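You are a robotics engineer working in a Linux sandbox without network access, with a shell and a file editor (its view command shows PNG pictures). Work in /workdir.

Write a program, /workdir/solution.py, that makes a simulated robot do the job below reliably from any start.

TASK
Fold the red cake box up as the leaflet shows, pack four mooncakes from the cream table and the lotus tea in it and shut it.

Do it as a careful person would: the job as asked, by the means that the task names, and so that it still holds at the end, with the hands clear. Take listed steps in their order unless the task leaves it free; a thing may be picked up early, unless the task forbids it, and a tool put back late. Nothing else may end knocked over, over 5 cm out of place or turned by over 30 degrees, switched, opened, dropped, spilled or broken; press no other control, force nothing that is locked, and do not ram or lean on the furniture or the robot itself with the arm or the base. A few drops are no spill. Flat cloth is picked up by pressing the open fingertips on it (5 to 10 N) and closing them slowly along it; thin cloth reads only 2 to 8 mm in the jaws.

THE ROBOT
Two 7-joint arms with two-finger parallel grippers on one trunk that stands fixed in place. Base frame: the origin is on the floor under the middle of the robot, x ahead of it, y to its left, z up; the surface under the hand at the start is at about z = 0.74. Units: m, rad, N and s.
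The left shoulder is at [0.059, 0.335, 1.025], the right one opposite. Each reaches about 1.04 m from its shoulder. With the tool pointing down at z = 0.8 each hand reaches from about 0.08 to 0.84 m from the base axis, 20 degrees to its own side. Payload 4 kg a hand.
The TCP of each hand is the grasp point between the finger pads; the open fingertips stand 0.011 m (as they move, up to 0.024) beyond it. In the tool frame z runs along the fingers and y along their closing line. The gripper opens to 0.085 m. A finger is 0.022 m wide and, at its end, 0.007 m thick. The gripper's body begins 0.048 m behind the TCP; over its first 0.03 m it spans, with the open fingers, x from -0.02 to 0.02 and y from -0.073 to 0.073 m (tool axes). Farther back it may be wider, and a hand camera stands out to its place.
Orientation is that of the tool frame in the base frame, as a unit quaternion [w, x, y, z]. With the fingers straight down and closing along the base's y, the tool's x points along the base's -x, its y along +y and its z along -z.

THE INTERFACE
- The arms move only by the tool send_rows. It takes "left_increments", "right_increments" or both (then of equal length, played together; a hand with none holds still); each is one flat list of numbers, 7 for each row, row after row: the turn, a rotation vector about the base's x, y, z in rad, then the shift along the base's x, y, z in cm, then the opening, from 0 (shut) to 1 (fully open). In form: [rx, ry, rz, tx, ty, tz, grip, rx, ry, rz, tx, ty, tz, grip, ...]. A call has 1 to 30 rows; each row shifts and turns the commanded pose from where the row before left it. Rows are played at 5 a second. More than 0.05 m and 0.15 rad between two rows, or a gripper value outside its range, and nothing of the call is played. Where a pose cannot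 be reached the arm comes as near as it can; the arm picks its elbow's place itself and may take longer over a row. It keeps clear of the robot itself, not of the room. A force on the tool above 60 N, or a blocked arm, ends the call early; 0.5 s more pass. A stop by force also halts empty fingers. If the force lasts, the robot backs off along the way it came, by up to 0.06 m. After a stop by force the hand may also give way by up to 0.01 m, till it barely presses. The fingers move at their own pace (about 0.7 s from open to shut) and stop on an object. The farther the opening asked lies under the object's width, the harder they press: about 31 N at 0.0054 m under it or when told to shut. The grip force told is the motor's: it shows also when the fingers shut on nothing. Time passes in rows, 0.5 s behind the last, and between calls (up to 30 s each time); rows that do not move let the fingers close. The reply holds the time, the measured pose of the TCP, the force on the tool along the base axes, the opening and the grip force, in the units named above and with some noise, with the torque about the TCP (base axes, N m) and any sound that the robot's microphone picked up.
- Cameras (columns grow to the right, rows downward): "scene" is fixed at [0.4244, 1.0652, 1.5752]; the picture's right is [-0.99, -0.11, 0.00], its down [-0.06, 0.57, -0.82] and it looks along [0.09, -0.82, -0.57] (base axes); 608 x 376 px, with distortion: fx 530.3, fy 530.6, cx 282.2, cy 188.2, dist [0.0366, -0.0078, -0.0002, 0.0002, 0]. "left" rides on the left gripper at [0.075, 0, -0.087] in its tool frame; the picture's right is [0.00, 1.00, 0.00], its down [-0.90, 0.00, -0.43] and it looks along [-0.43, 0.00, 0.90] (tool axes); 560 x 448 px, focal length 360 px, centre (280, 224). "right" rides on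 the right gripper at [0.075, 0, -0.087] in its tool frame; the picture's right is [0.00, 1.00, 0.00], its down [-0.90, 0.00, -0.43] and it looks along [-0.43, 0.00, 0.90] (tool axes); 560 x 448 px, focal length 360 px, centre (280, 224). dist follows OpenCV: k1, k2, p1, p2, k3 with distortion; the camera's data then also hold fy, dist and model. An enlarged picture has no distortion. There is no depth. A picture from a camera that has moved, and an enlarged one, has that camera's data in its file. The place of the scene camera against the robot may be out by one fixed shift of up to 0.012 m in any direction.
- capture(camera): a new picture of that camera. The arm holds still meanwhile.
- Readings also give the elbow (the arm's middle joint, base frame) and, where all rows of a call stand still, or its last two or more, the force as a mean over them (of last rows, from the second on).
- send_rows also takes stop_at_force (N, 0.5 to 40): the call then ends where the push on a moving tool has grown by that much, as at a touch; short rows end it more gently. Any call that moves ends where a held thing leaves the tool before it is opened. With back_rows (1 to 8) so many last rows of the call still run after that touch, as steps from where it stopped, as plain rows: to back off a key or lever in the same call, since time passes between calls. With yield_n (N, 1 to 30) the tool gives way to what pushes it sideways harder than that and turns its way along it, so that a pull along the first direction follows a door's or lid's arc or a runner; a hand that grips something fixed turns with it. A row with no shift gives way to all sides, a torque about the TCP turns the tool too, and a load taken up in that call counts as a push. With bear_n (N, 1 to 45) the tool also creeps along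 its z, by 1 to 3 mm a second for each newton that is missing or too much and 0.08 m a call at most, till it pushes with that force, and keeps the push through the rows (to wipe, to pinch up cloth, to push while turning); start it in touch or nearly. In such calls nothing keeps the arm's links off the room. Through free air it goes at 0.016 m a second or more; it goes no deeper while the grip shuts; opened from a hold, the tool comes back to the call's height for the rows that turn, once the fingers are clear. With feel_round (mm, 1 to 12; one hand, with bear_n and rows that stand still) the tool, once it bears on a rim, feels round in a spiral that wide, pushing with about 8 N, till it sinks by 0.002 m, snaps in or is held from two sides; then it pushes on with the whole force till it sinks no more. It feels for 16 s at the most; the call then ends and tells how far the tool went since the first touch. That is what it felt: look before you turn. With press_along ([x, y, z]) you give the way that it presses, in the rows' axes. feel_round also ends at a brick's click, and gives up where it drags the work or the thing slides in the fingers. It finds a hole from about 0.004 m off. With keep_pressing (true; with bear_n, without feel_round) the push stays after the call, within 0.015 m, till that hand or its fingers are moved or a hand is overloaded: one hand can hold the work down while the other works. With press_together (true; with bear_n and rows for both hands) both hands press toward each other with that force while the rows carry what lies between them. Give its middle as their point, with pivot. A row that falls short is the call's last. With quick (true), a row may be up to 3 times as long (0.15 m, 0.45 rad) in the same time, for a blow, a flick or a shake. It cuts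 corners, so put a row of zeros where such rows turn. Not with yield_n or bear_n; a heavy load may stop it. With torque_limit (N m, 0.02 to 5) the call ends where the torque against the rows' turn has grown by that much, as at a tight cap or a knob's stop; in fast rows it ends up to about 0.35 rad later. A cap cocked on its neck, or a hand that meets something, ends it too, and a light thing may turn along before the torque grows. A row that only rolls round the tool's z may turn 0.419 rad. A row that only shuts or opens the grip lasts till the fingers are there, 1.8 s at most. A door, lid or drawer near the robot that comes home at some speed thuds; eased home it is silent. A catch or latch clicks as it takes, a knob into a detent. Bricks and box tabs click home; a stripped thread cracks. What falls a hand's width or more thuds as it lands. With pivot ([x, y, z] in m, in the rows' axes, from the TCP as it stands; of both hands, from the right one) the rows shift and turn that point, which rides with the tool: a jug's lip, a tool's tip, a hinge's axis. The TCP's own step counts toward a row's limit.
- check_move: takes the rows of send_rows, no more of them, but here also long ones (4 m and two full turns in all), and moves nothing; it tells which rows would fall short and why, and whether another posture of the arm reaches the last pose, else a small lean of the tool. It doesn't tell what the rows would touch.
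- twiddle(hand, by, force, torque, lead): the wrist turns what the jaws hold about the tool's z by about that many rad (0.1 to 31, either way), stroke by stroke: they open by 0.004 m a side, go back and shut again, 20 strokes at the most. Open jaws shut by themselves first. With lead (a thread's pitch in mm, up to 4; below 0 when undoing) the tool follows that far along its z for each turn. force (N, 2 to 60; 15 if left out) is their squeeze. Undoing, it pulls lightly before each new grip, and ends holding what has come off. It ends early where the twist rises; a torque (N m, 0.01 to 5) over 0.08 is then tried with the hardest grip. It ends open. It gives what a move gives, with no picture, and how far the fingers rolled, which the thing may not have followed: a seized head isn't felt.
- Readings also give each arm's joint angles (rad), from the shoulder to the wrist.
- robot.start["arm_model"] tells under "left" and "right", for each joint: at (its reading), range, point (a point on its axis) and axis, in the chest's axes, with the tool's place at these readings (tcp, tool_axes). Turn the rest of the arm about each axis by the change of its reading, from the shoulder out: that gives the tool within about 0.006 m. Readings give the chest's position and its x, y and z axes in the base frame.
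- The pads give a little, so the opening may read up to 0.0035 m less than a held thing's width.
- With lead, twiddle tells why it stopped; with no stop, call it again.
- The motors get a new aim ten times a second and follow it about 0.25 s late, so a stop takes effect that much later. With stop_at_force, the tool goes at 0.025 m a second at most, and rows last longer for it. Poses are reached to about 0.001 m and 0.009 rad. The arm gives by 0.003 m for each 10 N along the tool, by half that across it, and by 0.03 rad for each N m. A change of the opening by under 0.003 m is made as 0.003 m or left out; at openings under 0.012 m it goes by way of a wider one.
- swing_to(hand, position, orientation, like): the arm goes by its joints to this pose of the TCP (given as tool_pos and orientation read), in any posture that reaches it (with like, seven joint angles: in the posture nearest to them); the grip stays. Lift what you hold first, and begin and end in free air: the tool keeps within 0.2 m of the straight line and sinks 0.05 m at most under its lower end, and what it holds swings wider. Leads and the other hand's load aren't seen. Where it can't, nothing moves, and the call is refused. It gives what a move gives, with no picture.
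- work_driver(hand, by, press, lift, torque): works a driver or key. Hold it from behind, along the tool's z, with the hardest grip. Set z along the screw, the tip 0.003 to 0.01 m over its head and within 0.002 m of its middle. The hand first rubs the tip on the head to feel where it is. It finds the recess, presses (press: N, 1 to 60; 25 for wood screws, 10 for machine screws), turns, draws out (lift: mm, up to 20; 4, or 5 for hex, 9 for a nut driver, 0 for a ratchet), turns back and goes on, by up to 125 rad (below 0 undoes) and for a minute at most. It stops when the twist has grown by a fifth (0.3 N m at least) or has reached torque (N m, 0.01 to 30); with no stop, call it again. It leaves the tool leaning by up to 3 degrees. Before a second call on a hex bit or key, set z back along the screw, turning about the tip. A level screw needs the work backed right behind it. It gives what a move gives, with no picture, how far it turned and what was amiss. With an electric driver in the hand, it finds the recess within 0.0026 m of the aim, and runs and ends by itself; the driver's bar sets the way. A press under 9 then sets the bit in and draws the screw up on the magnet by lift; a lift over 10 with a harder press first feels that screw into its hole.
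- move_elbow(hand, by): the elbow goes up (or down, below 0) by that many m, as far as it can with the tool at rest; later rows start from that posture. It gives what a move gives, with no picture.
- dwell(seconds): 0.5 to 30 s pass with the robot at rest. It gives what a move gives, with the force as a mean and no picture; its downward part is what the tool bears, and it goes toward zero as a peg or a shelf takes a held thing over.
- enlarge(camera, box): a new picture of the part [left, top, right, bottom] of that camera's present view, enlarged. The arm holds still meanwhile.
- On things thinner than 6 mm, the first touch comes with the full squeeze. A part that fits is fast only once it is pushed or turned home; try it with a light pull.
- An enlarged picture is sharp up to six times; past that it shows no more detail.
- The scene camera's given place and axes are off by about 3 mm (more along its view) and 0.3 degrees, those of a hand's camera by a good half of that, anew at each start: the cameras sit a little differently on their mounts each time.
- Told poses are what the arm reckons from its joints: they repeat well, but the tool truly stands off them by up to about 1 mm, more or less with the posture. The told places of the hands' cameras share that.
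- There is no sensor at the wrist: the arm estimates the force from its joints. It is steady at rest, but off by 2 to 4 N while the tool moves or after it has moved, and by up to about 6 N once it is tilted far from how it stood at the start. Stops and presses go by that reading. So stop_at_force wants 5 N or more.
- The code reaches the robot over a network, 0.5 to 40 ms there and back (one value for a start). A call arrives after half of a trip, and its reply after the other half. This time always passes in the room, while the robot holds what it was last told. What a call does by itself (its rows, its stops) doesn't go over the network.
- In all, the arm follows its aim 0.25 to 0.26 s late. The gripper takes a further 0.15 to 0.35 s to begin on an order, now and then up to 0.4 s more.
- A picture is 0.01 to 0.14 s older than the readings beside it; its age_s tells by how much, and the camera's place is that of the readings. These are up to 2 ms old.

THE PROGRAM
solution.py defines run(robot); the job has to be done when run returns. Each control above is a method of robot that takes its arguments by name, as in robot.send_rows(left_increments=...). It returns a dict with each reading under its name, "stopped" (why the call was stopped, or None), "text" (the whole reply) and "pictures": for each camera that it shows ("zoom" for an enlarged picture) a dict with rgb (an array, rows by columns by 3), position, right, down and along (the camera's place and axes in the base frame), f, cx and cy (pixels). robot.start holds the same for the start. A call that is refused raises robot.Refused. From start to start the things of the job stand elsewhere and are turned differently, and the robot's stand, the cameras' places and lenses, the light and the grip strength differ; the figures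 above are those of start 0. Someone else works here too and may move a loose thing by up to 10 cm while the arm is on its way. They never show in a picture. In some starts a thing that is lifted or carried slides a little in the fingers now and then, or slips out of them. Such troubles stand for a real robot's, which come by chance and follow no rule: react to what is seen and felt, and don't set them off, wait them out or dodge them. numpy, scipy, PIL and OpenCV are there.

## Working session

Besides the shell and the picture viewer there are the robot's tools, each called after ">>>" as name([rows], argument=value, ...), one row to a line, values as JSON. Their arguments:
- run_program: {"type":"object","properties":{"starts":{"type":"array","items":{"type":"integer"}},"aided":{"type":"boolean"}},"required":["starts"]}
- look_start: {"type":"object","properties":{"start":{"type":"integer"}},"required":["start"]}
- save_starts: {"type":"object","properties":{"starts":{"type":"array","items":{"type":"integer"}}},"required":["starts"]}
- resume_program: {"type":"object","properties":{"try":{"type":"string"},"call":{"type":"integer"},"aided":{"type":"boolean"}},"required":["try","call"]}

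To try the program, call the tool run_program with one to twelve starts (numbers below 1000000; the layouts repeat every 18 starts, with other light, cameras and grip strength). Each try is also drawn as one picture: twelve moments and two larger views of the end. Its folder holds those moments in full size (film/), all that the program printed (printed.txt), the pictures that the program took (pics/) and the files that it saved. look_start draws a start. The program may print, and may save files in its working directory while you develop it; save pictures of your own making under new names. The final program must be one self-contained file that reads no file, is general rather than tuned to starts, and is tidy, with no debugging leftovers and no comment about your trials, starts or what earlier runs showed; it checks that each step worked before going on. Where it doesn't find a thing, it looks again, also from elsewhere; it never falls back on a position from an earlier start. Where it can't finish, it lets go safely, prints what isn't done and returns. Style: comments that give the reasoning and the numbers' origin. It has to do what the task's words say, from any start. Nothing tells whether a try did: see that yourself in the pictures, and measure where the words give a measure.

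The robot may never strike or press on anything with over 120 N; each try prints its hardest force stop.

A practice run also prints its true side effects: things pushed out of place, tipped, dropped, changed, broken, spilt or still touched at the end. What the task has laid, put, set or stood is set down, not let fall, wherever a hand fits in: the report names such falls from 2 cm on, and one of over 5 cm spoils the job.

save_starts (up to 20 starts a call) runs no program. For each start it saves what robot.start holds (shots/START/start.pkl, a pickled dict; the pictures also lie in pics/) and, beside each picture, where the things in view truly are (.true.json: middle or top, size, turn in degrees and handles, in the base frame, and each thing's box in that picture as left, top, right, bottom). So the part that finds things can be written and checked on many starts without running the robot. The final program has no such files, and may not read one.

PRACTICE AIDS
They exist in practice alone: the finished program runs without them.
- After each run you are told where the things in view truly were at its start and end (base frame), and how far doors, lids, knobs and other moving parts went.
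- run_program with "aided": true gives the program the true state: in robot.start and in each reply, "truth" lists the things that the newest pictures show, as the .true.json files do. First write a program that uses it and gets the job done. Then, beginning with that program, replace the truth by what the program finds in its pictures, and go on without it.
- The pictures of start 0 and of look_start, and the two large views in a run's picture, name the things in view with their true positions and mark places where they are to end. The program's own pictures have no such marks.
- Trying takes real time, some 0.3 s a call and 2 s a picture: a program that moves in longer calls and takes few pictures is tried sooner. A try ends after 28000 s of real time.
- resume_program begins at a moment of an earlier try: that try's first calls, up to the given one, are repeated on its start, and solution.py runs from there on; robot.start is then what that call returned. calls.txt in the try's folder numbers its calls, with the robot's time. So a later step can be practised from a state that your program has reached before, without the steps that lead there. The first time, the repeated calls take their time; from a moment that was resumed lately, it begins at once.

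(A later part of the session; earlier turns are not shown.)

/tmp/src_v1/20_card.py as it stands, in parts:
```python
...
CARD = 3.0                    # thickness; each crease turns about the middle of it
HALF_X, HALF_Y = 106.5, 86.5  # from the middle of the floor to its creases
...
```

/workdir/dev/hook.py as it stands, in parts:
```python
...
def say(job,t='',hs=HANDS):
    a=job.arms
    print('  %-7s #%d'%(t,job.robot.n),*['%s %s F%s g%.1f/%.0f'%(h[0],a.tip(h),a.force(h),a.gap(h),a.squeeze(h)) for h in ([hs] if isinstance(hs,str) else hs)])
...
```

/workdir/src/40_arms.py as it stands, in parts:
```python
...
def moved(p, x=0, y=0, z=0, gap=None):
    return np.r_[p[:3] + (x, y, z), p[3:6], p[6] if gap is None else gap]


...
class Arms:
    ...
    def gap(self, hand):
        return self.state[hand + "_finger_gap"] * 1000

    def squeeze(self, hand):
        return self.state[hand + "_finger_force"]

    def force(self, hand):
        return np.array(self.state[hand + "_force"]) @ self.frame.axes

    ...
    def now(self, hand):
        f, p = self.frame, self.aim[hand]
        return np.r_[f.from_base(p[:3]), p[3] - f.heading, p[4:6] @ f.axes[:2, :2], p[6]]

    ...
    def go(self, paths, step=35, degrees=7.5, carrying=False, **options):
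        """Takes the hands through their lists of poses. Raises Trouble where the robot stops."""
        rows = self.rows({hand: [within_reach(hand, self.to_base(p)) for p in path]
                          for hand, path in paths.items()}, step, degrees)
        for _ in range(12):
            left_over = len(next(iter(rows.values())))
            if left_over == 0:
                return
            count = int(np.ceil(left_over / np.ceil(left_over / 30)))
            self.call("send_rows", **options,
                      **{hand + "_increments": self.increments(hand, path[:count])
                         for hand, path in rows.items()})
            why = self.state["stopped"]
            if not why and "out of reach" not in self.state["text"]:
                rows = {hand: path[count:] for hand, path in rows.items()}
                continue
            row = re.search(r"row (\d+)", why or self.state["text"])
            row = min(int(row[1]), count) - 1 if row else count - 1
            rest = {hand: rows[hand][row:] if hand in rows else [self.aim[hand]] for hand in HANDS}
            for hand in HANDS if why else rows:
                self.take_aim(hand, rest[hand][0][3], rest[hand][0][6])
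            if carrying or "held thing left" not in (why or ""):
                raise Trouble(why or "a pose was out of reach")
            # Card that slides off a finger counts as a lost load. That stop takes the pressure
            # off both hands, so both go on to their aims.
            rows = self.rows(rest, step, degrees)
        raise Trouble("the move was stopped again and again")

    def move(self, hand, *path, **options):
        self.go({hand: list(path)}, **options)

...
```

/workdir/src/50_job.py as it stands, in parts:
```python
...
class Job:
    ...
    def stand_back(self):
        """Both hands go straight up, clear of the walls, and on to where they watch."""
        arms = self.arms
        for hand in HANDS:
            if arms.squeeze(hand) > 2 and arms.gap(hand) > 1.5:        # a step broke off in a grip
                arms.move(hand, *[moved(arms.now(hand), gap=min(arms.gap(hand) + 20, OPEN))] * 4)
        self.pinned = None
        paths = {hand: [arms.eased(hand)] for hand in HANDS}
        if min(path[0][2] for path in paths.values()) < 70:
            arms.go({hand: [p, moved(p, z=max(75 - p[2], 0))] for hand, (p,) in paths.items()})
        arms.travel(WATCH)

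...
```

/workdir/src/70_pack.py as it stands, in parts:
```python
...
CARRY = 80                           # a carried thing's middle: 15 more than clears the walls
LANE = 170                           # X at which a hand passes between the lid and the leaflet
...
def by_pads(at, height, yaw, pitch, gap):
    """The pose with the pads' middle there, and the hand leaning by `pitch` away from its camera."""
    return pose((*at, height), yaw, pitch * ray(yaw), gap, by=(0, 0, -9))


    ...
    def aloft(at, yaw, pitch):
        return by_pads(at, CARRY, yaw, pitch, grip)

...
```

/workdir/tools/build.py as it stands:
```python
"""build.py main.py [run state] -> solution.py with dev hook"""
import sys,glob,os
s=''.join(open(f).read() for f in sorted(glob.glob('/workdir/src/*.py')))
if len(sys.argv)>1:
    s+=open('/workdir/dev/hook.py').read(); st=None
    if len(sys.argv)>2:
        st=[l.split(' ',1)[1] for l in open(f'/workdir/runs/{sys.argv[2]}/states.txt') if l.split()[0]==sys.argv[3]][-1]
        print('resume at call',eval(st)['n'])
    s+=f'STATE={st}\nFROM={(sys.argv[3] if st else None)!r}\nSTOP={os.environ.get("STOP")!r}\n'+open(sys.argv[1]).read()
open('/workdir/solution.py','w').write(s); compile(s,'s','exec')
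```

```bash
cd /workdir; cat src/70_pack.py src/80_shut.py; cat tools/log.sh; ls runs | tail -20; nproc; free -g
```

```text
# ------------------------------------------------------------------------------------------------
# Packing.

# The places keep 10 from each other and from where wings and flap come down. At the back the jaws
# close along Y and at the front along X, for there the open fingers find room. The back is filled
# first, and from the near side, so that no cake is carried over another.
Slot = namedtuple("Slot", "kind at axis")
SLOTS = [Slot("cake", vec(-58, -30), 0), Slot("cake", vec(0, -5), 0),
         Slot("cake", vec(-54, 38), 90), Slot("cake", vec(54, 38), 90),
         Slot("tea", vec(59, -32), 0)]
SQUASH = {"cake": 5.2, "tea": 2.0}   # asked under a thing's width for 3 to 5 N; cake dents at 7
CARRY = 80                           # a carried thing's middle: 15 more than clears the walls
LANE = 170                           # X at which a hand passes between the lid and the leaflet


def slot_of(job, item):
    """The index of the slot in which the thing lies well, or None."""
    for k, slot in enumerate(SLOTS):
        if (item.kind == slot.kind and item.size == POSTURES[item.kind][0]
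                and np.linalg.norm(job.local(item.at) - slot.at) < 12):
            return k
    return None


def choose_grip(job, hand, item):
    """The yaw at which the open fingers best fit beside the thing, and its width between them."""
    arms, at = job.arms, job.local(item.at)
    others = [job.local(o.at) for o in job.items if np.linalg.norm(o.at - item.at) > 35]
    walls = np.linspace(*FLOOR[[0, 1]], 30), np.linspace(*FLOOR[[1, 2]], 30)
    walls = np.vstack([*walls, -walls[0], -walls[1]])
    # With the camera away from the shoulder the hand can lean toward it without tilting the jaws.
    best = 180 * SIDE[hand] + bearing(item.at - SHOULDER[hand][:2]) - arms.frame.heading
    if item.kind == "tea":
        grips = [(best + wrap(item.heading - arms.frame.heading + 90 * k - best),
                  item.size[1 - k % 2]) for k in range(4)]
    else:
        grips = [(best + a, item.size[0]) for a in range(-90, 91, 15)]

    def merit(grip):
        yaw, width = grip
        fingers = np.array([at + (spin(yaw) @ (x, y * (width / 2 + 20), 0))[:2]
                            for x in (-FINGER, 0, FINGER) for y in (-1, 1)])
        room = min([np.linalg.norm(fingers[:, None] - walls, axis=2).min() - 8]
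                   + [np.linalg.norm(fingers - other, axis=1).min() - 30 for other in others])
        return min(room, 8) - 0.05 * abs(yaw - best) - 100 * (abs(yaw + arms.frame.heading) > 280)
    return max(grips, key=merit)


def by_pads(at, height, yaw, pitch, gap):
    """The pose with the pads' middle there, and the hand leaning by `pitch` away from its camera."""
    return pose((*at, height), yaw, pitch * ray(yaw), gap, by=(0, 0, -9))


def fetch(job, item, slot):
    arms, start = job.arms, job.local(item.at)
    hand = "left" if start[1] > 0 else "right"
    place_yaw = (180 + slot.axis) * SIDE[hand]

    def plan(item):
        """The thing is set down with the pitch that it was taken with, so that it stands level."""
        yaw, width = choose_grip(job, hand, item)
        at = job.local(item.at)
        for pitch in np.arange(np.interp(at[0], (170, 230), (0, 12)), 26, 2):  # off the leaflet
            ends = [arms.to_base(by_pads(p, 14, a, pitch, width))
                    for p, a in ((at, yaw), (slot.at, place_yaw))]
            if all(np.abs(within_reach(hand, p) - p).max() < 2 for p in ends):
                break
        return at, yaw, pitch, width

    # Someone may shift the thing while the hand comes, so it is taken only once it was seen twice
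    # in one place from close above.
    height = 130
    for _ in range(8):
        at, yaw, pitch, width = plan(item)
        over = by_pads(at, height, yaw, pitch, width + 22)
        if arms.now(hand)[2] > 250:
            arms.travel({hand: moved(over, z=arms.now(hand)[2] - over[2] - 50)})
        arms.move(hand, over)
        job.items = [o for o in job.items if o is not item]
        seen = [o for o in job.note_items(job.view(hand)) if o.kind == item.kind
                and np.linalg.norm(o.at - item.at) < (130 if slot_of(job, o) is None else 35)]
        if not seen and height == 220:
            raise Trouble(f"the {item.kind} is not where it was seen")
        if not seen:
            height = 220
            continue
        before, item = item, min(seen, key=lambda o: np.linalg.norm(o.at - item.at))
        print('   item', height, item.kind, job.local(item.at), '%.0f' % item.heading, item.size, '%.2f' % item.match, 'yaw %.0f pitch %.0f' % (yaw, pitch), terr(job, item))
        if height == CARRY and np.linalg.norm(item.at - before.at) < 5:
            break
        height = CARRY
    at, yaw, pitch, width = plan(item)
    grip = width - SQUASH[item.kind]
    middle = item.size[2] / 2 + 1

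    low = by_pads(at, job.floor_at(item.at) + middle, yaw, pitch, width + 22)
    arms.move(hand, moved(low, z=25), step=20)
    arms.lower(hand, low)
    job.items = [o for o in job.items if o is not item]
    # A cake gives 1 mm for 1.9 N. The jaws can't make small steps, so they open before each try.
    for _ in range(5):
        arms.move(hand, *[moved(low, gap=grip + 5)] * 4, *[moved(low, gap=grip)] * 5)
        print('   grip %.1f %.1f %.1f' % (grip, arms.gap(hand), arms.squeeze(hand)))
        if arms.squeeze(hand) > 2.8:
            break
        if arms.gap(hand) < grip + 2.5:
            grip -= min((4.2 - arms.squeeze(hand)) / 1.9, 1.5)
    else:
        raise Trouble(f"the jaws missed the {item.kind}")

    def aloft(at, yaw, pitch):
        return by_pads(at, CARRY, yaw, pitch, grip)

    way = [aloft(at, yaw, pitch)]
    if at[1] < -HALF_Y - 30:                       # round the raised lid
        way += [aloft((LANE, min(at[1], -340) if at[0] < LANE - 20 else at[1]), place_yaw, 0),
                aloft((LANE, -90), place_yaw, 0), aloft((LANE - 30, slot.at[1]), place_yaw, pitch)]
    elif at[1] > HALF_Y + 40:
        way += [aloft((slot.at[0], HALF_Y + 40), place_yaw, pitch)]
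    arms.move(hand, *way, aloft(slot.at, place_yaw, pitch), step=25, carrying=True)
    say(job, 'carried', hand)
    down = by_pads(slot.at, CARD + middle, place_yaw, pitch, grip)
    arms.move(hand, moved(down, z=10), moved(down, z=3), down, step=18, carrying=True)
    say(job, 'down', hand)
    down = moved(down, gap=width + 5)
    arms.move(hand, down, down, down, moved(down, z=70), step=25)


def next_move(job):
    """The thing to fetch next and its slot. What lies askew in the box is put right first; then
    come the cakes, those from the right hand's side for the back, and last the tea."""
    loose = [item for item in job.items if slot_of(job, item) is None]
    for item in sorted(loose, key=lambda item: (not job.floor_at(item.at), item.kind == "tea",
                                                job.local(item.at)[1])):
        free = [slot for slot in SLOTS if slot.kind == item.kind
                and all(other is item or np.linalg.norm(job.local(other.at) - slot.at) > 52
                        for other in job.items)]
        if job.floor_at(item.at):
            free.sort(key=lambda slot: np.linalg.norm(job.local(item.at) - slot.at))
        if free:
            return item, free[0]
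    return None


def search_table(job):
    """Forgets where things were seen outside the box, and looks the whole table over."""
    arms = job.arms
    job.items = [item for item in job.items if job.floor_at(item.at)]
    for x, y, lean in LOOKOUTS:
        arms.travel({hand: pose(arms.frame.from_base((x, y * SIDE[hand], TABLE + 370)),
                                -arms.frame.heading, (lean, 0)) for hand in HANDS})
        for hand in HANDS:
            job.note_items(job.view(hand))
    job.look({})


def pack(job):
    searches = 0
    for _ in range(16):
        if len({slot_of(job, item) for item in job.items} - {None}) == len(SLOTS):
            return
        move = next_move(job)
        if move:
            job.attempt(fetch, *move)
            job.look({"back wall": (10, 70)})
        elif searches < 2:
            searches += 1
            search_table(job)
        else:
            break
        print('   items', *['%s%s%s%s' % (i.kind[0], job.local(i.at).round(), '' if i.size == POSTURES[i.kind][0] else i.size, terr(job, i)) for i in job.items])
    raise Trouble("not all of the cakes and the tea lie in the box")


# ------------------------------------------------------------------------------------------------
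# Shutting. `wall` is the back wall's angle and `lid` the lid's against the table, so that the shut
# box has 90 and 180.

def lid_point(wall, lid, along, off):
    """In the back crease's plane: so far along the lid from its root, and so far off its middle."""
    return HINGE + WALL * ray(wall) + along * ray(lid) + off * behind(lid)


def tuck_lid(job):
    """The right hand's open fingers take back wall and lid over, one finger on each. The left hand
    stops the box from sliding, and then bends the flap in behind the front wall."""
    arms = job.arms
    back = Crease(arms, "back wall", "right", -180)
    front = Crease(arms, "front wall", "left", 180)
    gap, clear = 70, ROUND + CARD / 2
    span = gap + 2 * ROUND

    def under(wall, lid, along):
        return back.tips(lid_point(wall, lid, along, clear) + ray(-69) * span / 2, 69, gap)

    def astride(wall, lid, push):
        lower = HINGE + 41 * ray(wall) + clear * behind(wall)
        root = lid_point(wall, lid, 0, clear - 2)
        ahead = (root - lower) @ ray(lid)
        upper = root + ray(lid) * (np.sqrt(ahead ** 2 + span ** 2 - np.sum((root - lower) ** 2))
                                   - ahead)
        return back.tips((upper + lower) / 2 - (push, 0), 180 - bearing(upper - lower) % 360, gap)

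    def finger(u, z):
        return front.tips((u, z), 65, 0)

    def lower_lid(aim, wanted):
        """The arm gives, so where its upper finger truly is tells the lid's angle."""
        for _ in range(3):
            at = max(back.tips_now(), key=lambda tip: tip[1]) - lid_point(90, 0, 0, 0)
            short = wanted - bearing(at) - np.degrees(np.arcsin(clear / np.linalg.norm(at)))
            print('   lid', wanted, aim, short)
            if short < 1:
                break
            aim += min(short, 6)
            back.move(astride(90, aim, 3), step=4)
        return aim

    rest = min(job.angles["back wall"], 37) - 6
    first = under(rest, rest, 150)
    arms.travel({"left": finger(45, 75), "right": moved(first, y=-70, z=110)})
    arms.go({"left": [finger(20, 43), finger(6, 43)], "right": [moved(first, y=-60), first]})
    back.move(under(38, 50, 140), under(44, 70, 125), under(50, 92, 100), step=14)
    say(job, 'under')
    back.move(*[astride(*p) for p in ((47, 115, 0), (65, 116, 0), (80, 118, 3), (90, 120, 5),
                                      (90, 135, 5), (90, 150, 4), (90, 163, 3))], step=8, degrees=4)
    say(job, 'over')
    # At 162 the flap's edge hangs 18 over the front wall.
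    aim = lower_lid(163, 162)
    front.move(finger(28, 43), finger(28, 81))
    say(job, 'left off')
    front.move(finger(2, 81), finger(-19, 81), step=6)
    say(job, 'flap')
    arms.go({"left": [finger(-14, 66)], "right": [astride(90, aim + 9, 3)]}, step=4)
    aim = lower_lid(aim + 9, 170)
    say(job, 'down'); peek(job)
    # The finger gives way only as the lid comes down, or the flap would spring out over the wall.
    arms.go({"left": [finger(-12, 61)], "right": [astride(90, aim + 4, 3)]}, step=3)
    say(job, 'down2'); peek(job)
    arms.go({"left": [finger(-2, 62)], "right": [astride(90, aim + 7, 3)]}, step=3)
    say(job, 'down3'); peek(job)
    front.move(finger(32, 71), step=10)
    back.move(astride(90, aim + 10, 3), step=4)
    lower_lid(aim + 10, 181)
    say(job, 'shut'); peek(job)
    press_lid(job)
    back.move(*[astride(90, lid, -3) for lid in (180, 176, 170)],
              moved(astride(90, 170, -3), y=-20, z=60), step=8)


def press_lid(job):
    """Once the flap is in, a fingertip on the lid's front edge brings it flush with the walls."""
    spot = pose((0, HALF_Y - 24, WALL + CARD), 180, (0, 35), by=(0, -ROUND, 0))
    job.arms.travel({"left": moved(spot, y=15, z=50)})
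    job.arms.move("left", moved(spot, z=35), moved(spot, z=-2), step=6)
    say(job, 'pressed'); peek(job)
    job.arms.wait(HOLD)
    job.arms.move("left", moved(spot, z=30), step=8)


def lid_angle(job):
    """How far the lid has come over. From above a last gap would not show, so the hands look at
    the box from both ends, low down."""
    job.angles["lid"] = 60
    job.look({"back wall": (20, 92), "lid": (0, 92)})
    if job.angles["back wall"] + job.angles["lid"] > 120:
        job.arms.travel({hand: pose((0, 200 * SIDE[hand], 200), 270 * SIDE[hand],
                                    (0, 45 * SIDE[hand])) for hand in HANDS})
        fit, frame = CardFit([job.view(hand) for hand in HANDS]), job.arms.frame
        for _ in range(3):
            for name, low in (("lid", 30), ("back wall", 60)):
                job.angles[name] = fit.angle(frame, job.angles, name, low, 92)
            frame = fit.place(frame, job.angles, 4)
        report(job, ("lid", "back wall", "flap"), 'slant')
    return job.angles["back wall"] + job.angles["lid"]


def shut(job):
    angle = 0
    for _ in range(5):
        job.attempt(tuck_lid if angle < 167 else press_lid)
        angle = lid_angle(job)
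        if angle > 177:                            # the pictures tell it to a degree or two
            return
        job.look({})
    raise Trouble("the lid does not stay shut")


# ------------------------------------------------------------------------------------------------

STEPS = [("laying the blank out", lay_out),
         ("side walls", fold_sides),
         ("front ears", lambda job: fold_ears(job, "front")),
         ("front wall", fold_front),
         ("back ears", lambda job: fold_ears(job, "back")),
         ("wings and flap", fold_lid_flaps),
         ("back wall", raise_back),
         ("packing", pack),
         ("shutting", shut)]


def run(robot):
    job = Job(robot)
    for k, (_, step) in enumerate(STEPS):
        try:
            step(job)
        except Trouble as trouble:
            print(f"Giving up, as {trouble}. Not done: {', '.join(name for name, _ in STEPS[k:])}.")
            break
    else:
        print("The box is folded, packed and shut.")
    job.attempt(Job.stand_back)


#!/bin/bash
# usage: log.sh [width] [grep -v pattern] [grep pattern]   (all starts of the newest try)
n=$(ls /workdir/runs | tail -1 | cut -d_ -f1); date +%T
for d in /workdir/runs/${n}_*; do echo "#### $(basename $d)"; grep -Ev "${2:-zzzz}" $d/log.txt | grep -E "${3:-.}" | cut -c1-${1:-170}; tail -3 $d/printed.txt 2>/dev/null | cut -c1-250; done
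047_start7
048_start7
049_start4
050_start4
051_start4
052_start4
053_start4
054_start4
055_start4
056_start4
057_start0
057_start1
057_start10
057_start13
057_start16
057_start7
058_start1
059_start1
060_start13
061_start13
2
               total        used        free      shared  buff/cache   available
Mem:               3           0           3           0           0           3
Swap:              0           0           0
```

```bash
cd /workdir; ls -t view | head -60; ls pics | head; ls start0/pics; ls runs/057_start0 runs/057_start0/film; cat runs/057_start0/printed.txt; grep '^==' runs/057_start0/log.txt
```

```text
a.png
b.png
000_left.json
000_left.png
000_right.json
000_right.png
000_scene.json
000_scene.png
runs/057_start0:
calls.txt
film
film.png
log.txt
looks.txt
pics
printed.txt
solution.py
states.txt
truth.txt

runs/057_start0/film:
00_0s.png
01_29s.png
02_56s.png
03_91s.png
04_124s.png
05_155s.png
06_199s.png
07_248s.png
08_312s.png
09_407s.png
10_506s.png
11_612s.png
DONE
== laid #22 t=24 real 41
== sides #66 t=109 real 181
== ears #83 t=150 real 255
== front #128 t=230 real 409
== bears #146 t=270 real 479
== flaps #227 t=426 real 737
== back #240 t=458 real 796
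== packed #315 t=571 real 971
== shut #334 t=609 real 1057
```

View /workdir/start0/pics/000_scene.png

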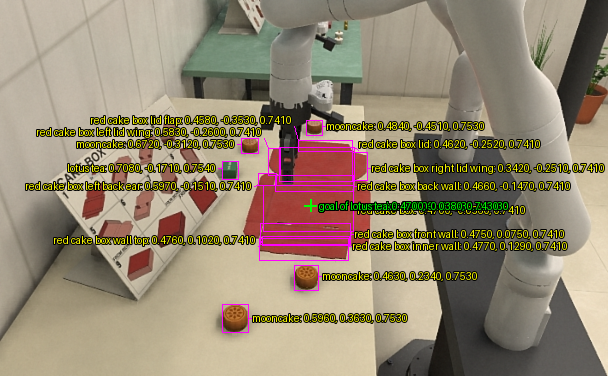

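```bash
cd /workdir; ls runs | head -20; find runs -name '*zoom*' | head; ls runs/057_start0/pics | head -12; cat tools/montage.py; du -sh runs; df -h . | tail -1
```

```text
002_start14
003_start17
004_start17
005_start17
006_start17
007_start17
008_start17
009_start17
010_start17
011_start17
012_start17
013_start0
014_start0
015_start0
016_start17
017_start17
018_start17
019_start11
020_start11
021_start11
runs/004_start17/pics/024_zoom.json
runs/004_start17/pics/005_zoom.png
runs/004_start17/pics/015_zoom.json
runs/004_start17/pics/018_zoom.png
runs/004_start17/pics/010_zoom.json
runs/004_start17/pics/014_zoom.json
runs/004_start17/pics/029_zoom.png
runs/004_start17/pics/009_zoom.png
runs/004_start17/pics/030_zoom.json
runs/004_start17/pics/025_zoom.json
000_left.json
000_left.png
000_right.json
000_right.png
000_scene.json
000_scene.png
002_left.json
002_left.png
003_right.json
003_right.png
005_left.json
005_left.png
import sys
from PIL import Image, ImageDraw
def montage(files, out, cols=3, scale=1.0, labels=None):
    ims=[Image.open(f).convert('RGB') for f in files]
    ims=[i.resize((int(i.width*scale),int(i.height*scale)),Image.LANCZOS) for i in ims]
    w=max(i.width for i in ims); h=max(i.height for i in ims)
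    rows=(len(ims)+cols-1)//cols
    M=Image.new('RGB',(w*cols,h*rows))
    for k,i in enumerate(ims):
        M.paste(i,((k%cols)*w,(k//cols)*h))
        d=ImageDraw.Draw(M); t=labels[k] if labels else files[k][-28:]
        d.rectangle([(k%cols)*w,(k//cols)*h,(k%cols)*w+6*len(t)+4,(k//cols)*h+12],fill=(0,0,0))
        d.text(((k%cols)*w+2,(k//cols)*h),t,fill=(255,255,0))
    M.save(out)
if __name__=='__main__':
    montage(sys.argv[4:],sys.argv[1],int(sys.argv[2]),float(sys.argv[3]))
801M	runs
/dev/vda        252G  2.2G   79G   3% /
```

```bash
cd /workdir; find runs -name '*zoom*.png' | sort | awk -F/ '{print $2}' | uniq -c; python3 tools/montage.py view/a.png 4 0.45 $(find runs/002* runs/003* -name '*zoom*.png' | sort | head -16)
```

```text
     10 002_start14
     12 004_start17
      4 009_start17
      1 011_start17
      3 019_start11
```

View /workdir/view/a.png

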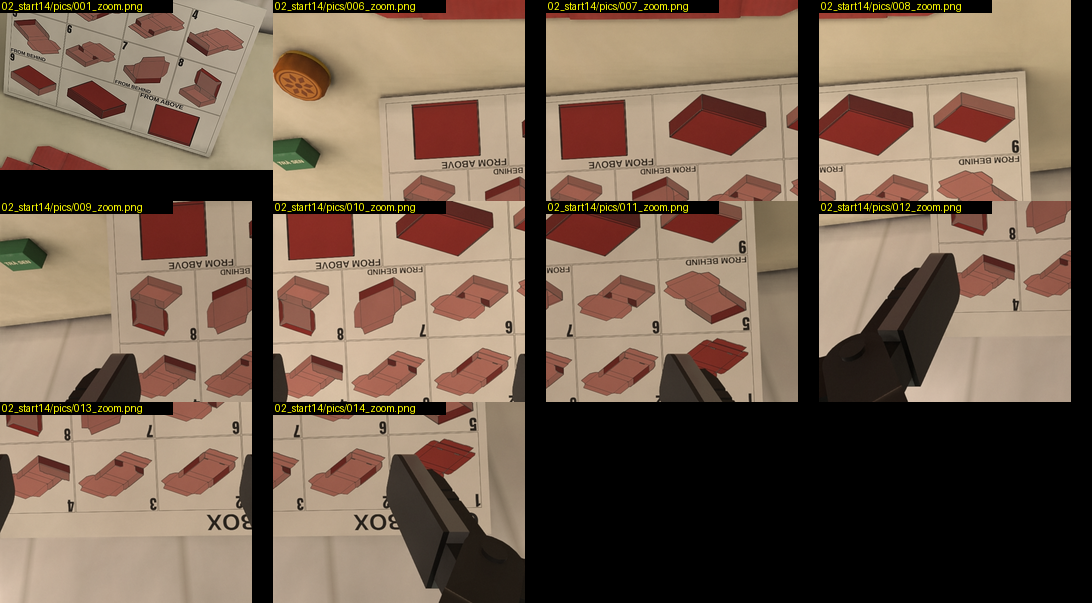

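```bash
cd /workdir; python3 - <<'E'
import re
p='src/40_arms.py'; s=open(p).read()
s=s.replace('''    def force(self, hand):
        return np.array''','''    def holds(self, hand):
        """Empty jaws read 0.1 N unless they are shut on each other."""
        return self.squeeze(hand) > 1.5 and self.gap(hand) > 1.5

    def force(self, hand):
        return np.array''')
s=s.replace('''            if carrying or "held thing left" not in (why or ""):
''','''            if "held thing left" not in (why or "") or carrying and not all(map(self.holds, paths)):
''')
open(p,'w').write(s)
p='src/50_job.py'; s=open(p).read()
s=s.replace('''            if arms.squeeze(hand) > 2 and arms.gap(hand) > 1.5:        # a step broke off in a grip
''','''            if arms.holds(hand):                   # a step broke off in a grip on the card
''')
open(p,'w').write(s)
p='src/70_pack.py'; s=open(p).read()
a=s.index('    def aloft(at, yaw, pitch):'); b=s.index('def next_move')
s=s[:a]+'''    def aloft(at, yaw, pitch):
        return by_pads(at, CARRY, yaw, pitch, grip)

    def set_down(down):
        arms.move(hand, moved(down, z=10), moved(down, z=3), down, step=18, carrying=True)
        say(job, 'down', hand)
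        down = moved(down, gap=width + 5)
        arms.move(hand, down, down, down, moved(down, z=70), step=25)

    way = [aloft(at, yaw, pitch)]
    if at[1] < -HALF_Y - 30:                       # round the raised lid
        way += [aloft((LANE, min(at[1], -340) if at[0] < LANE - 20 else at[1]), place_yaw, 0),
                aloft((LANE, -90), place_yaw, 0), aloft((LANE - 30, slot.at[1]), place_yaw, pitch)]
    elif at[1] > HALF_Y + 40:
        way += [aloft((slot.at[0], HALF_Y + 40), place_yaw, pitch)]
    try:
        arms.move(hand, *way, aloft(slot.at, place_yaw, pitch), step=25, carrying=True)
    except Trouble:
        say(job, 'broke', hand)
        if arms.holds(hand):                       # the way is barred, so the thing goes back
            last = np.argmin([np.linalg.norm(p[:2] - arms.now(hand)[:2]) for p in way])
            arms.move(hand, *way[last::-1], step=25, carrying=True)
            set_down(moved(low, gap=grip))
        raise
    say(job, 'carried', hand)
    set_down(by_pads(slot.at, CARD + middle, place_yaw, pitch, grip))


'''+s[b:]
open(p,'w').write(s)
E
python3 tools/build.py dev/full.py
```

```text
(no output)
```

>>> run_program(starts=[1,2,3,4,5,6,8,9,10,11,12,16], aided=true)

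```text
start 1: the program ran to its end; ended at 326 s after 170 calls; force stops 0; side effects: none; picture: runs/062_start1/film.png
truly, at the start (base frame, m): red cake box middle [0.528, 0.014, 0.741], turned 149.0 degrees; mooncake middle [0.499, 0.341, 0.753], turned -63.0 degrees; red cake box inside top [0.528, 0.013, 0.743], turned 149.0 degrees; mooncake middle [0.562, -0.398, 0.753], turned -17.0 degrees; mooncake middle [0.403, 0.312, 0.753], turned -74.0 degrees; mooncake middle [0.728, -0.348, 0.753], turned 50.0 degrees; lotus tea middle [0.668, -0.224, 0.754], turned 149.0 degrees; red cake box left lid wing middle [0.52, -0.236, 0.741], turned to 0.0 degrees (shut 90.0, open 0.0); red cake box lid middle [0.418, -0.171, 0.741], turned to 0.0 degrees (shut 90.0, open 0.0); red cake box right front ear middle [0.474, 0.178, 0.741], turned to -0.0 degrees (shut 90.0, open 0.0); red cake box left back ear middle [0.584, -0.147, 0.741], turned to 0.0 degrees (shut 90.0, open 0.0); red cake box lid flap middle [0.366, -0.258, 0.741], turned to 0.0 degrees (shut 90.0, open 0.0); red cake box wall top middle [0.599, 0.133, 0.741], turned to -0.0 degrees (shut 90.0, open 0.0); red cake box inner wall middle [0.613, 0.156, 0.741], turned to -0.0 degrees (shut 90.0, open 0.0); red cake box front wall middle [0.585, 0.11, 0.741], turned to -0.0 degrees (shut 90.0, open 0.0); red cake box back wall middle [0.472, -0.081, 0.741], turned to -0.0 degrees (shut 90.0, open 0.0)
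truly, at the end (base frame, m): red cake box middle [0.512, 0.076, 0.742], turned 177.0 degrees; mooncake middle [0.499, 0.341, 0.753], turned -63.0 degrees; red cake box inside top [0.512, 0.075, 0.743], turned 177.0 degrees; mooncake middle [0.562, -0.398, 0.753], turned -17.0 degrees; mooncake middle [0.403, 0.312, 0.753], turned -74.0 degrees; mooncake middle [0.728, -0.348, 0.753], turned 50.0 degrees; lotus tea middle [0.668, -0.224, 0.754], turned 149.0 degrees; red cake box wall top middle [0.516, 0.16, 0.79], turned to 89.1 degrees (shut 90.0, open 0.0); red cake box inner wall middle [0.516, 0.156, 0.766], turned to 90.1 degrees (shut 90.0, open 0.0); red cake box front wall middle [0.516, 0.163, 0.766], turned to 89.4 degrees (shut 90.0, open 0.0); red cake box lid middle [0.5, -0.14, 0.741], turned to 0.0 degrees (shut 90.0, open 0.0); red cake box lid flap middle [0.494, -0.24, 0.742], turned to 0.0 degrees (shut 90.0, open 0.0); red cake box right side middle [0.405, 0.082, 0.766], turned to 89.2 degrees (shut 90.0, open 0.0); red cake box left side middle [0.618, 0.071, 0.766], turned to 89.2 degrees (shut 90.0, open 0.0); red cake box right lid wing middle [0.379, -0.136, 0.742], turned to 0.0 degrees (shut 90.0, open 0.0); red cake box left lid wing middle [0.62, -0.149, 0.742], turned to 0.1 degrees (shut 90.0, open 0.0)
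truly, parts that move: red cake box left lid wing turns from 90 (shut) to 0 (open) degrees: 0 at the start, 0 to 0.1 on the way, 0.1 at the end; red cake box lid turns from 90 (shut) to 0 (open) degrees: 0 at the start, 0 to 0 on the way, 0 at the end; red cake box right front ear turns from 90 (shut) to 0 (open) degrees: -0 at the start, -17.1 to 150.9 on the way, 89.6 at the end; red cake box left back ear turns from 90 (shut) to 0 (open) degrees: 0 at the start, -22.9 to 156.9 on the way, 91.6 at the end; red cake box lid flap turns from 90 (shut) to 0 (open) degrees: 0 at the start, 0 to 0 on the way, 0 at the end; red cake box wall top turns from 90 (shut) to 0 (open) degrees: -0 at the start, -0.1 to 89.1 on the way, 89.1 at the end; red cake box inner wall turns from 90 (shut) to 0 (open) degrees: -0 at the start, -0 to 118.5 on the way, 90.1 at the end; red cake box front wall turns from 90 (shut) to 0 (open) degrees: -0 at the start, -0 to 95.8 on the way, 89.4 at the end
GIVE UP wings and flap the near wing does not stay up

start 2: the program ran to its end; ended at 312 s after 162 calls; force stops 0; side effects: none; picture: runs/062_start2/film.png
truly, at the start (base frame, m): red cake box middle [0.515, 0.061, 0.741], turned 158.0 degrees; mooncake middle [0.475, -0.367, 0.753], turned -21.0 degrees; red cake box inside top [0.515, 0.059, 0.743], turned 158.0 degrees; mooncake middle [0.594, -0.32, 0.753], turned -9.0 degrees; mooncake middle [0.529, 0.374, 0.753], turned -43.0 degrees; mooncake middle [0.381, 0.288, 0.753], turned -111.0 degrees; lotus tea middle [0.763, -0.411, 0.754], turned 40.0 degrees; red cake box left lid wing middle [0.543, -0.188, 0.741], turned to 0.0 degrees (shut 90.0, open 0.0); red cake box right side middle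 [0.394, 0.111, 0.741], turned to 0.0 degrees (shut 90.0, open 0.0); red cake box lid flap middle [0.394, -0.232, 0.741], turned to 0.0 degrees (shut 90.0, open 0.0); red cake box right front ear middle [0.437, 0.215, 0.741], turned to -0.0 degrees (shut 90.0, open 0.0); red cake box lid middle [0.433, -0.139, 0.741], turned to 0.0 degrees (shut 90.0, open 0.0); red cake box front wall middle [0.557, 0.164, 0.741], turned to -0.0 degrees (shut 90.0, open 0.0); red cake box wall top middle [0.568, 0.189, 0.741], turned to -0.0 degrees (shut 90.0, open 0.0); red cake box right back ear middle [0.353, 0.009, 0.741], turned to 0.0 degrees (shut 90.0, open 0.0); red cake box inner wall middle [0.578, 0.214, 0.741], turned to -0.0 degrees (shut 90.0, open 0.0)
truly, at the end (base frame, m): red cake box middle [0.512, 0.062, 0.742], turned 179.0 degrees; mooncake middle [0.475, -0.367, 0.753], turned -21.0 degrees; red cake box inside top [0.512, 0.06, 0.743], turned 179.0 degrees; mooncake middle [0.594, -0.32, 0.753], turned -9.0 degrees; mooncake middle [0.529, 0.374, 0.753], turned -43.0 degrees; mooncake middle [0.381, 0.288, 0.753], turned -111.0 degrees; red cake box wall top middle [0.513, 0.145, 0.79], turned to 87.8 degrees (shut 90.0, open 0.0); red cake box front wall middle [0.514, 0.148, 0.766], turned to 89.4 degrees (shut 90.0, open 0.0); red cake box lid middle [0.507, -0.155, 0.741], turned to 0.0 degrees (shut 90.0, open 0.0); red cake box lid flap middle [0.505, -0.256, 0.742], turned to 0.0 degrees (shut 90.0, open 0.0); red cake box right side middle [0.405, 0.064, 0.766], turned to 89.2 degrees (shut 90.0, open 0.0); red cake box left side middle [0.618, 0.059, 0.766], turned to 89.1 degrees (shut 90.0, open 0.0); red cake box right lid wing middle [0.386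, -0.155, 0.742], turned to 0.0 degrees (shut 90.0, open 0.0); red cake box left lid wing middle [0.627, -0.16, 0.742], turned to 0.0 degrees (shut 90.0, open 0.0); red cake box back wall middle [0.509, -0.049, 0.742], turned to -0.0 degrees (shut 90.0, open 0.0); red cake box left back ear middle [0.59, -0.023, 0.766], turned to 89.7 degrees (shut 90.0, open 0.0)
truly, parts that move: red cake box left lid wing turns from 90 (shut) to 0 (open) degrees: 0 at the start, 0 to 0 on the way, 0 at the end; red cake box right side turns from 90 (shut) to 0 (open) degrees: 0 at the start, 0 to 142.6 on the way, 89.2 at the end; red cake box lid flap turns from 90 (shut) to 0 (open) degrees: 0 at the start, 0 to 0 on the way, 0 at the end; red cake box right front ear turns from 90 (shut) to 0 (open) degrees: -0 at the start, -18 to 152.6 on the way, 89.6 at the end; red cake box lid turns from 90 (shut) to 0 (open) degrees: 0 at the start, 0 to 0.1 on the way, 0 at the end; red cake box front wall turns from 90 (shut) to 0 (open) degrees: -0 at the start, -0 to 93.7 on the way, 89.4 at the end; red cake box wall top turns from 90 (shut) to 0 (open) degrees: -0 at the start, -0.1 to 97 on the way, 87.8 at the end; red cake box right back ear turns from 90 (shut) to 0 (open) degrees: 0 at the start, -18 to 158.6 on the way, 92.5 at the end
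GIVE UP wings and flap the near wing does not stay up

start 3: the program ran to its end; ended at 317 s after 168 calls; force stops 0; side effects: none; picture: runs/062_start3/film.png
truly, at the start (base frame, m): red cake box middle [0.489, 0.015, 0.741], turned -159.0 degrees; mooncake middle [0.617, -0.411, 0.753], turned -147.0 degrees; red cake box inside top [0.49, 0.014, 0.743], turned -159.0 degrees; mooncake middle [0.58, 0.302, 0.753], turned -53.0 degrees; mooncake middle [0.46, 0.339, 0.753], turned -90.0 degrees; mooncake middle [0.477, -0.378, 0.753], turned -11.0 degrees; lotus tea middle [0.75, -0.257, 0.754], turned 103.0 degrees; red cake box right lid wing middle [0.453, -0.232, 0.741], turned to 0.0 degrees (shut 90.0, open 0.0); red cake box lid middle [0.565, -0.187, 0.741], turned to 0.0 degrees (shut 90.0, open 0.0); red cake box inner wall middle [0.431, 0.17, 0.741], turned to -0.0 degrees (shut 90.0, open 0.0); red cake box lid flap middle [0.6, -0.282, 0.741], turned to 0.0 degrees (shut 90.0, open 0.0); red cake box left front ear middle [0.572, 0.166, 0.741], turned to -0.0 degrees (shut 90.0, open 0.0); red cake box wall top middle [0.441, 0.145, 0.741], turned to -0.0 degrees (shut 90.0, open 0.0); red cake box right back ear middle [0.406, -0.134, 0.741], turned to 0.0 degrees (shut 90.0, open 0.0); red cake box back wall middle [0.528, -0.088, 0.741], turned to -0.0 degrees (shut 90.0, open 0.0); red cake box front wall middle [0.45, 0.119, 0.741], turned to -0.0 degrees (shut 90.0, open 0.0)
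truly, at the end (base frame, m): red cake box middle [0.5, 0.038, 0.742], turned -176.0 degrees; mooncake middle [0.617, -0.411, 0.753], turned -147.0 degrees; red cake box inside top [0.5, 0.036, 0.743], turned -176.0 degrees; mooncake middle [0.58, 0.302, 0.753], turned -53.0 degrees; mooncake middle [0.46, 0.339, 0.753], turned -90.0 degrees; mooncake middle [0.477, -0.378, 0.753], turned -11.0 degrees; lotus tea middle [0.75, -0.257, 0.754], turned 103.0 degrees; red cake box wall top middle [0.494, 0.122, 0.79], turned to 87.4 degrees (shut 90.0, open 0.0); red cake box inner wall middle [0.495, 0.118, 0.766], turned to 91.7 degrees (shut 90.0, open 0.0); red cake box front wall middle [0.494, 0.125, 0.766], turned to 89.4 degrees (shut 90.0, open 0.0); red cake box lid middle [0.513, -0.178, 0.741], turned to 0.0 degrees (shut 90.0, open 0.0); red cake box lid flap middle [0.52, -0.279, 0.742], turned to 0.0 degrees (shut 90.0, open 0.0); red cake box right side middle [0.393, 0.031, 0.766], turned to 89.1 degrees (shut 90.0, open 0.0); red cake box left side middle [0.606, 0.045, 0.766], turned to 89.1 degrees (shut 90.0, open 0.0); red cake box right lid wing middle [0.393, -0.188, 0.742], turned to 0.0 degrees (shut 90.0, open 0.0); red cake box left lid wing middle [0.634, -0.173, 0.742], turned to 0.1 degrees (shut 90.0, open 0.0)
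truly, parts that move: red cake box right lid wing turns from 90 (shut) to 0 (open) degrees: 0 at the start, 0 to 0 on the way, 0 at the end; red cake box lid turns from 90 (shut) to 0 (open) degrees: 0 at the start, 0 to 0 on the way, 0 at the end; red cake box inner wall turns from 90 (shut) to 0 (open) degrees: -0 at the start, -0 to 109.5 on the way, 91.7 at the end; red cake box lid flap turns from 90 (shut) to 0 (open) degrees: 0 at the start, 0 to 0 on the way, 0 at the end; red cake box left front ear turns from 90 (shut) to 0 (open) degrees: -0 at the start, -24.2 to 151.4 on the way, 89.6 at the end; red cake box wall top turns from 90 (shut) to 0 (open) degrees: -0 at the start, -0.2 to 97.3 on the way, 87.4 at the end; red cake box right back ear turns from 90 (shut) to 0 (open) degrees: 0 at the start, -21.2 to 157.4 on the way, 91.7 at the end; red cake box back wall turns from 90 (shut) to 0 (open) degrees: -0 at the start, -0.2 to -0 on the way, -0.1 at the end
GIVE UP wings and flap the near wing does not stay up

start 4: the program ran to its end; ended at 637 s after 348 calls; force stops 0; side effects: none; picture: runs/062_start4/film.png
truly, at the start (base frame, m): red cake box middle [0.594, 0.08, 0.741], turned 148.0 degrees; mooncake middle [0.439, 0.343, 0.753], turned -73.0 degrees; red cake box inside top [0.594, 0.079, 0.743], turned 148.0 degrees; mooncake middle [0.855, -0.206, 0.753], turned -147.0 degrees; mooncake middle [0.713, -0.195, 0.753], turned 132.0 degrees; mooncake middle [0.71, 0.326, 0.753], turned -102.0 degrees; lotus tea middle [0.822, -0.33, 0.754], turned 105.0 degrees; red cake box right front ear middle [0.545, 0.245, 0.741], turned to -0.0 degrees (shut 90.0, open 0.0); red cake box right side middle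 [0.484, 0.15, 0.741], turned to 0.0 degrees (shut 90.0, open 0.0); red cake box front wall middle [0.654, 0.174, 0.741], turned to -0.0 degrees (shut 90.0, open 0.0); red cake box wall top middle [0.669, 0.197, 0.741], turned to -0.0 degrees (shut 90.0, open 0.0); red cake box right back ear middle [0.425, 0.057, 0.741], turned to 0.0 degrees (shut 90.0, open 0.0); red cake box inner wall middle [0.683, 0.22, 0.741], turned to -0.0 degrees (shut 90.0, open 0.0); red cake box back wall middle [0.535, -0.013, 0.741], turned to -0.0 degrees (shut 90.0, open 0.0); red cake box right lid wing middle [0.375, -0.04, 0.741], turned to 0.0 degrees (shut 90.0, open 0.0); red cake box left front ear middle [0.765, 0.105, 0.741], turned to -0.0 degrees (shut 90.0, open 0.0)
truly, at the end (base frame, m): red cake box middle [0.572, 0.125, 0.741], turned 176.0 degrees; red cake box wall top middle [0.577, 0.208, 0.79], turned to 85.8 degrees (shut 90.0, open 0.0); red cake box lid middle [0.571, 0.12, 0.788], turned to 90.9 degrees (shut 90.0, open 0.0); red cake box inner wall middle [0.577, 0.204, 0.766], turned to 93.3 degrees (shut 90.0, open 0.0); red cake box front wall middle [0.577, 0.211, 0.766], turned to 89.4 degrees (shut 90.0, open 0.0); red cake box right lid wing middle [0.47, 0.129, 0.769], turned to 90.2 degrees (shut 90.0, open 0.0); red cake box right side middle [0.465, 0.132, 0.766], turned to 89.3 degrees (shut 90.0, open 0.0); red cake box left side middle [0.678, 0.118, 0.766], turned to 89.3 degrees (shut 90.0, open 0.0); red cake box back wall middle [0.566, 0.038, 0.766], turned to 90.2 degrees (shut 90.0, open 0.0); box leaflet middle [0.918, 0.072, 0.873], turned -78.0 degrees
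truly, parts that move: red cake box right front ear turns from 90 (shut) to 0 (open) degrees: -0 at the start, -17.8 to 151.8 on the way, 89.6 at the end; red cake box right side turns from 90 (shut) to 0 (open) degrees: 0 at the start, 0 to 142.5 on the way, 89.3 at the end; red cake box front wall turns from 90 (shut) to 0 (open) degrees: -0 at the start, -0 to 93.6 on the way, 89.4 at the end; red cake box wall top turns from 90 (shut) to 0 (open) degrees: -0 at the start, -0.1 to 97.5 on the way, 85.8 at the end; red cake box right back ear turns from 90 (shut) to 0 (open) degrees: 0 at the start, -17.8 to 154.4 on the way, 89.7 at the end; red cake box inner wall turns from 90 (shut) to 0 (open) degrees: -0 at the start, -0 to 109.6 on the way, 93.3 at the end; red cake box back wall turns from 90 (shut) to 0 (open) degrees: -0 at the start, -0 to 90.6 on the way, 90.2 at the end; red cake box right lid wing turns from 90 (shut) to 0 (open) degrees: 0 at the start, 0 to 158.9 on the way, 90.2 at the end
DONE

start 5: the program ran to its end; ended at 358 s after 189 calls; force stops 0; side effects: none; picture: runs/062_start5/film.png
truly, at the start (base frame, m): red cake box middle [0.583, 0.047, 0.741], turned 175.0 degrees; mooncake middle [0.509, -0.358, 0.753], turned -35.0 degrees; red cake box inside top [0.583, 0.045, 0.743], turned 175.0 degrees; mooncake middle [0.573, 0.379, 0.753], turned -97.0 degrees; mooncake middle [0.701, 0.313, 0.753], turned -80.0 degrees; mooncake middle [0.656, -0.351, 0.753], turned -80.0 degrees; lotus tea middle [0.747, -0.263, 0.754], turned 105.0 degrees; red cake box right front ear middle [0.462, 0.17, 0.741], turned to -0.0 degrees (shut 90.0, open 0.0); red cake box wall top middle [0.594, 0.184, 0.741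], turned to -0.0 degrees (shut 90.0, open 0.0); red cake box front wall middle [0.592, 0.157, 0.741], turned to -0.0 degrees (shut 90.0, open 0.0); red cake box inner wall middle [0.597, 0.211, 0.741], turned to -0.0 degrees (shut 90.0, open 0.0); red cake box lid flap middle [0.556, -0.27, 0.741], turned to 0.0 degrees (shut 90.0, open 0.0); red cake box right side middle [0.453, 0.058, 0.741], turned to 0.0 degrees (shut 90.0, open 0.0); red cake box lid middle [0.565, -0.169, 0.741], turned to 0.0 degrees (shut 90.0, open 0.0); red cake box right lid wing middle [0.444, -0.162, 0.741], turned to 0.0 degrees (shut 90.0, open 0.0); red cake box left lid wing middle [0.685, -0.182, 0.741], turned to 0.0 degrees (shut 90.0, open 0.0)
truly, at the end (base frame, m): red cake box middle [0.597, 0.065, 0.742], turned -178.0 degrees; mooncake middle [0.509, -0.358, 0.753], turned -35.0 degrees; red cake box inside top [0.597, 0.064, 0.743], turned -178.0 degrees; mooncake middle [0.573, 0.379, 0.753], turned -97.0 degrees; mooncake middle [0.701, 0.313, 0.753], turned -80.0 degrees; mooncake middle [0.656, -0.351, 0.753], turned -80.0 degrees; lotus tea middle [0.747, -0.263, 0.754], turned 105.0 degrees; red cake box wall top middle [0.593, 0.149, 0.79], turned to 87.1 degrees (shut 90.0, open 0.0); red cake box front wall middle [0.593, 0.152, 0.766], turned to 89.4 degrees (shut 90.0, open 0.0); red cake box lid middle [0.605, -0.151, 0.741], turned to 0.1 degrees (shut 90.0, open 0.0); red cake box lid flap middle [0.609, -0.252, 0.742], turned to 0.0 degrees (shut 90.0, open 0.0); red cake box left side middle [0.704, 0.069, 0.766], turned to 89.1 degrees (shut 90.0, open 0.0); red cake box right side middle [0.49, 0.061, 0.766], turned to 89.1 degrees (shut 90.0, open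 0.0); red cake box right lid wing middle [0.485, -0.159, 0.742], turned to 0.0 degrees (shut 90.0, open 0.0); red cake box left lid wing middle [0.726, -0.149, 0.742], turned to 0.0 degrees (shut 90.0, open 0.0); red cake box back wall middle [0.601, -0.045, 0.742], turned to -0.1 degrees (shut 90.0, open 0.0)
truly, parts that move: red cake box right front ear turns from 90 (shut) to 0 (open) degrees: -0 at the start, -19.5 to 151.2 on the way, 89.6 at the end; red cake box wall top turns from 90 (shut) to 0 (open) degrees: -0 at the start, -0.4 to 97.3 on the way, 87.1 at the end; red cake box front wall turns from 90 (shut) to 0 (open) degrees: -0 at the start, -0 to 93.9 on the way, 89.4 at the end; red cake box inner wall turns from 90 (shut) to 0 (open) degrees: -0 at the start, -0.3 to 109.8 on the way, 92.1 at the end; red cake box lid flap turns from 90 (shut) to 0 (open) degrees: 0 at the start, 0 to 0 on the way, 0 at the end; red cake box right side turns from 90 (shut) to 0 (open) degrees: 0 at the start, 0 to 143.2 on the way, 89.1 at the end; red cake box lid turns from 90 (shut) to 0 (open) degrees: 0 at the start, 0 to 0.1 on the way, 0.1 at the end; red cake box right lid wing turns from 90 (shut) to 0 (open) degrees: 0 at the start, 0 to 0 on the way, 0 at the end
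GIVE UP wings and flap the near wing does not stay up

start 6: the program ran to its end; ended at 366 s after 195 calls; force stops 0; side effects: none; picture: runs/062_start6/film.png
truly, at the start (base frame, m): red cake box middle [0.602, 0.075, 0.741], turned 173.0 degrees; mooncake middle [0.511, -0.37, 0.753], turned -48.0 degrees; red cake box inside top [0.602, 0.074, 0.743], turned 173.0 degrees; mooncake middle [0.567, 0.366, 0.753], turned -28.0 degrees; mooncake middle [0.84, -0.42, 0.753], turned 141.0 degrees; mooncake middle [0.452, 0.356, 0.753], turned -72.0 degrees; lotus tea middle [0.77, -0.122, 0.754], turned -41.0 degrees; red cake box lid flap middle [0.562, -0.24, 0.741], turned to 0.0 degrees (shut 90.0, open 0.0); red cake box right front ear middle [0.487, 0.203, 0.741], turned to -0.0 degrees (shut 90.0, open 0.0); red cake box inner wall middle [0.623, 0.239, 0.741], turned to -0.0 degrees (shut 90.0, open 0.0); red cake box wall top middle [0.619, 0.212, 0.741], turned to -0.0 degrees (shut 90.0, open 0.0); red cake box front wall middle [0.616, 0.185, 0.741], turned to -0.0 degrees (shut 90.0, open 0.0); red cake box lid middle [0.574, -0.139, 0.741], turned to 0.0 degrees (shut 90.0, open 0.0); red cake box right lid wing middle [0.454, -0.127, 0.741], turned to 0.0 degrees (shut 90.0, open 0.0); red cake box right side middle [0.472, 0.092, 0.741], turned to 0.0 degrees (shut 90.0, open 0.0); red cake box left lid wing middle [0.694, -0.158, 0.741], turned to 0.0 degrees (shut 90.0, open 0.0)
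truly, at the end (base frame, m): red cake box middle [0.555, 0.041, 0.742], turned -178.0 degrees; mooncake middle [0.511, -0.37, 0.753], turned -48.0 degrees; red cake box inside top [0.555, 0.04, 0.743], turned -178.0 degrees; mooncake middle [0.567, 0.366, 0.753], turned -28.0 degrees; mooncake middle [0.84, -0.42, 0.753], turned 141.0 degrees; mooncake middle [0.452, 0.356, 0.753], turned -72.0 degrees; lotus tea middle [0.77, -0.122, 0.754], turned -41.0 degrees; red cake box wall top middle [0.553, 0.125, 0.79], turned to 90.1 degrees (shut 90.0, open 0.0); red cake box front wall middle [0.553, 0.128, 0.766], turned to 89.4 degrees (shut 90.0, open 0.0); red cake box lid middle [0.561, -0.175, 0.741], turned to 0.1 degrees (shut 90.0, open 0.0); red cake box lid flap middle [0.563, -0.276, 0.742], turned to 0.0 degrees (shut 90.0, open 0.0); red cake box left side middle [0.662, 0.044, 0.766], turned to 89.2 degrees (shut 90.0, open 0.0); red cake box right side middle [0.448, 0.039, 0.766], turned to 89.2 degrees (shut 90.0, open 0.0); red cake box right lid wing middle [0.44, -0.181, 0.742], turned to 0.0 degrees (shut 90.0, open 0.0); red cake box left lid wing middle [0.681, -0.175, 0.742], turned to 0.0 degrees (shut 90.0, open 0.0); red cake box back wall middle [0.558, -0.069, 0.742], turned to -0.1 degrees (shut 90.0, open 0.0)
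truly, parts that move: red cake box lid flap turns from 90 (shut) to 0 (open) degrees: 0 at the start, 0 to 0 on the way, 0 at the end; red cake box right front ear turns from 90 (shut) to 0 (open) degrees: -0 at the start, -12.2 to 150.2 on the way, 89.6 at the end; red cake box inner wall turns from 90 (shut) to 0 (open) degrees: -0 at the start, -0.4 to 118.7 on the way, 89.1 at the end; red cake box wall top turns from 90 (shut) to 0 (open) degrees: -0 at the start, -0.4 to 90.1 on the way, 90.1 at the end; red cake box front wall turns from 90 (shut) to 0 (open) degrees: -0 at the start, -0 to 95 on the way, 89.4 at the end; red cake box lid turns from 90 (shut) to 0 (open) degrees: 0 at the start, 0 to 0.1 on the way, 0.1 at the end; red cake box right lid wing turns from 90 (shut) to 0 (open) degrees: 0 at the start, 0 to 0 on the way, 0 at the end; red cake box right side turns from 90 (shut) to 0 (open) degrees: 0 at the start, 0 to 140.4 on the way, 89.2 at the end
GIVE UP wings and flap the near wing does not stay up

start 8: the program ran to its end; ended at 743 s after 406 calls; force stops 0; side effects: mooncake broken; picture: runs/062_start8/film.png
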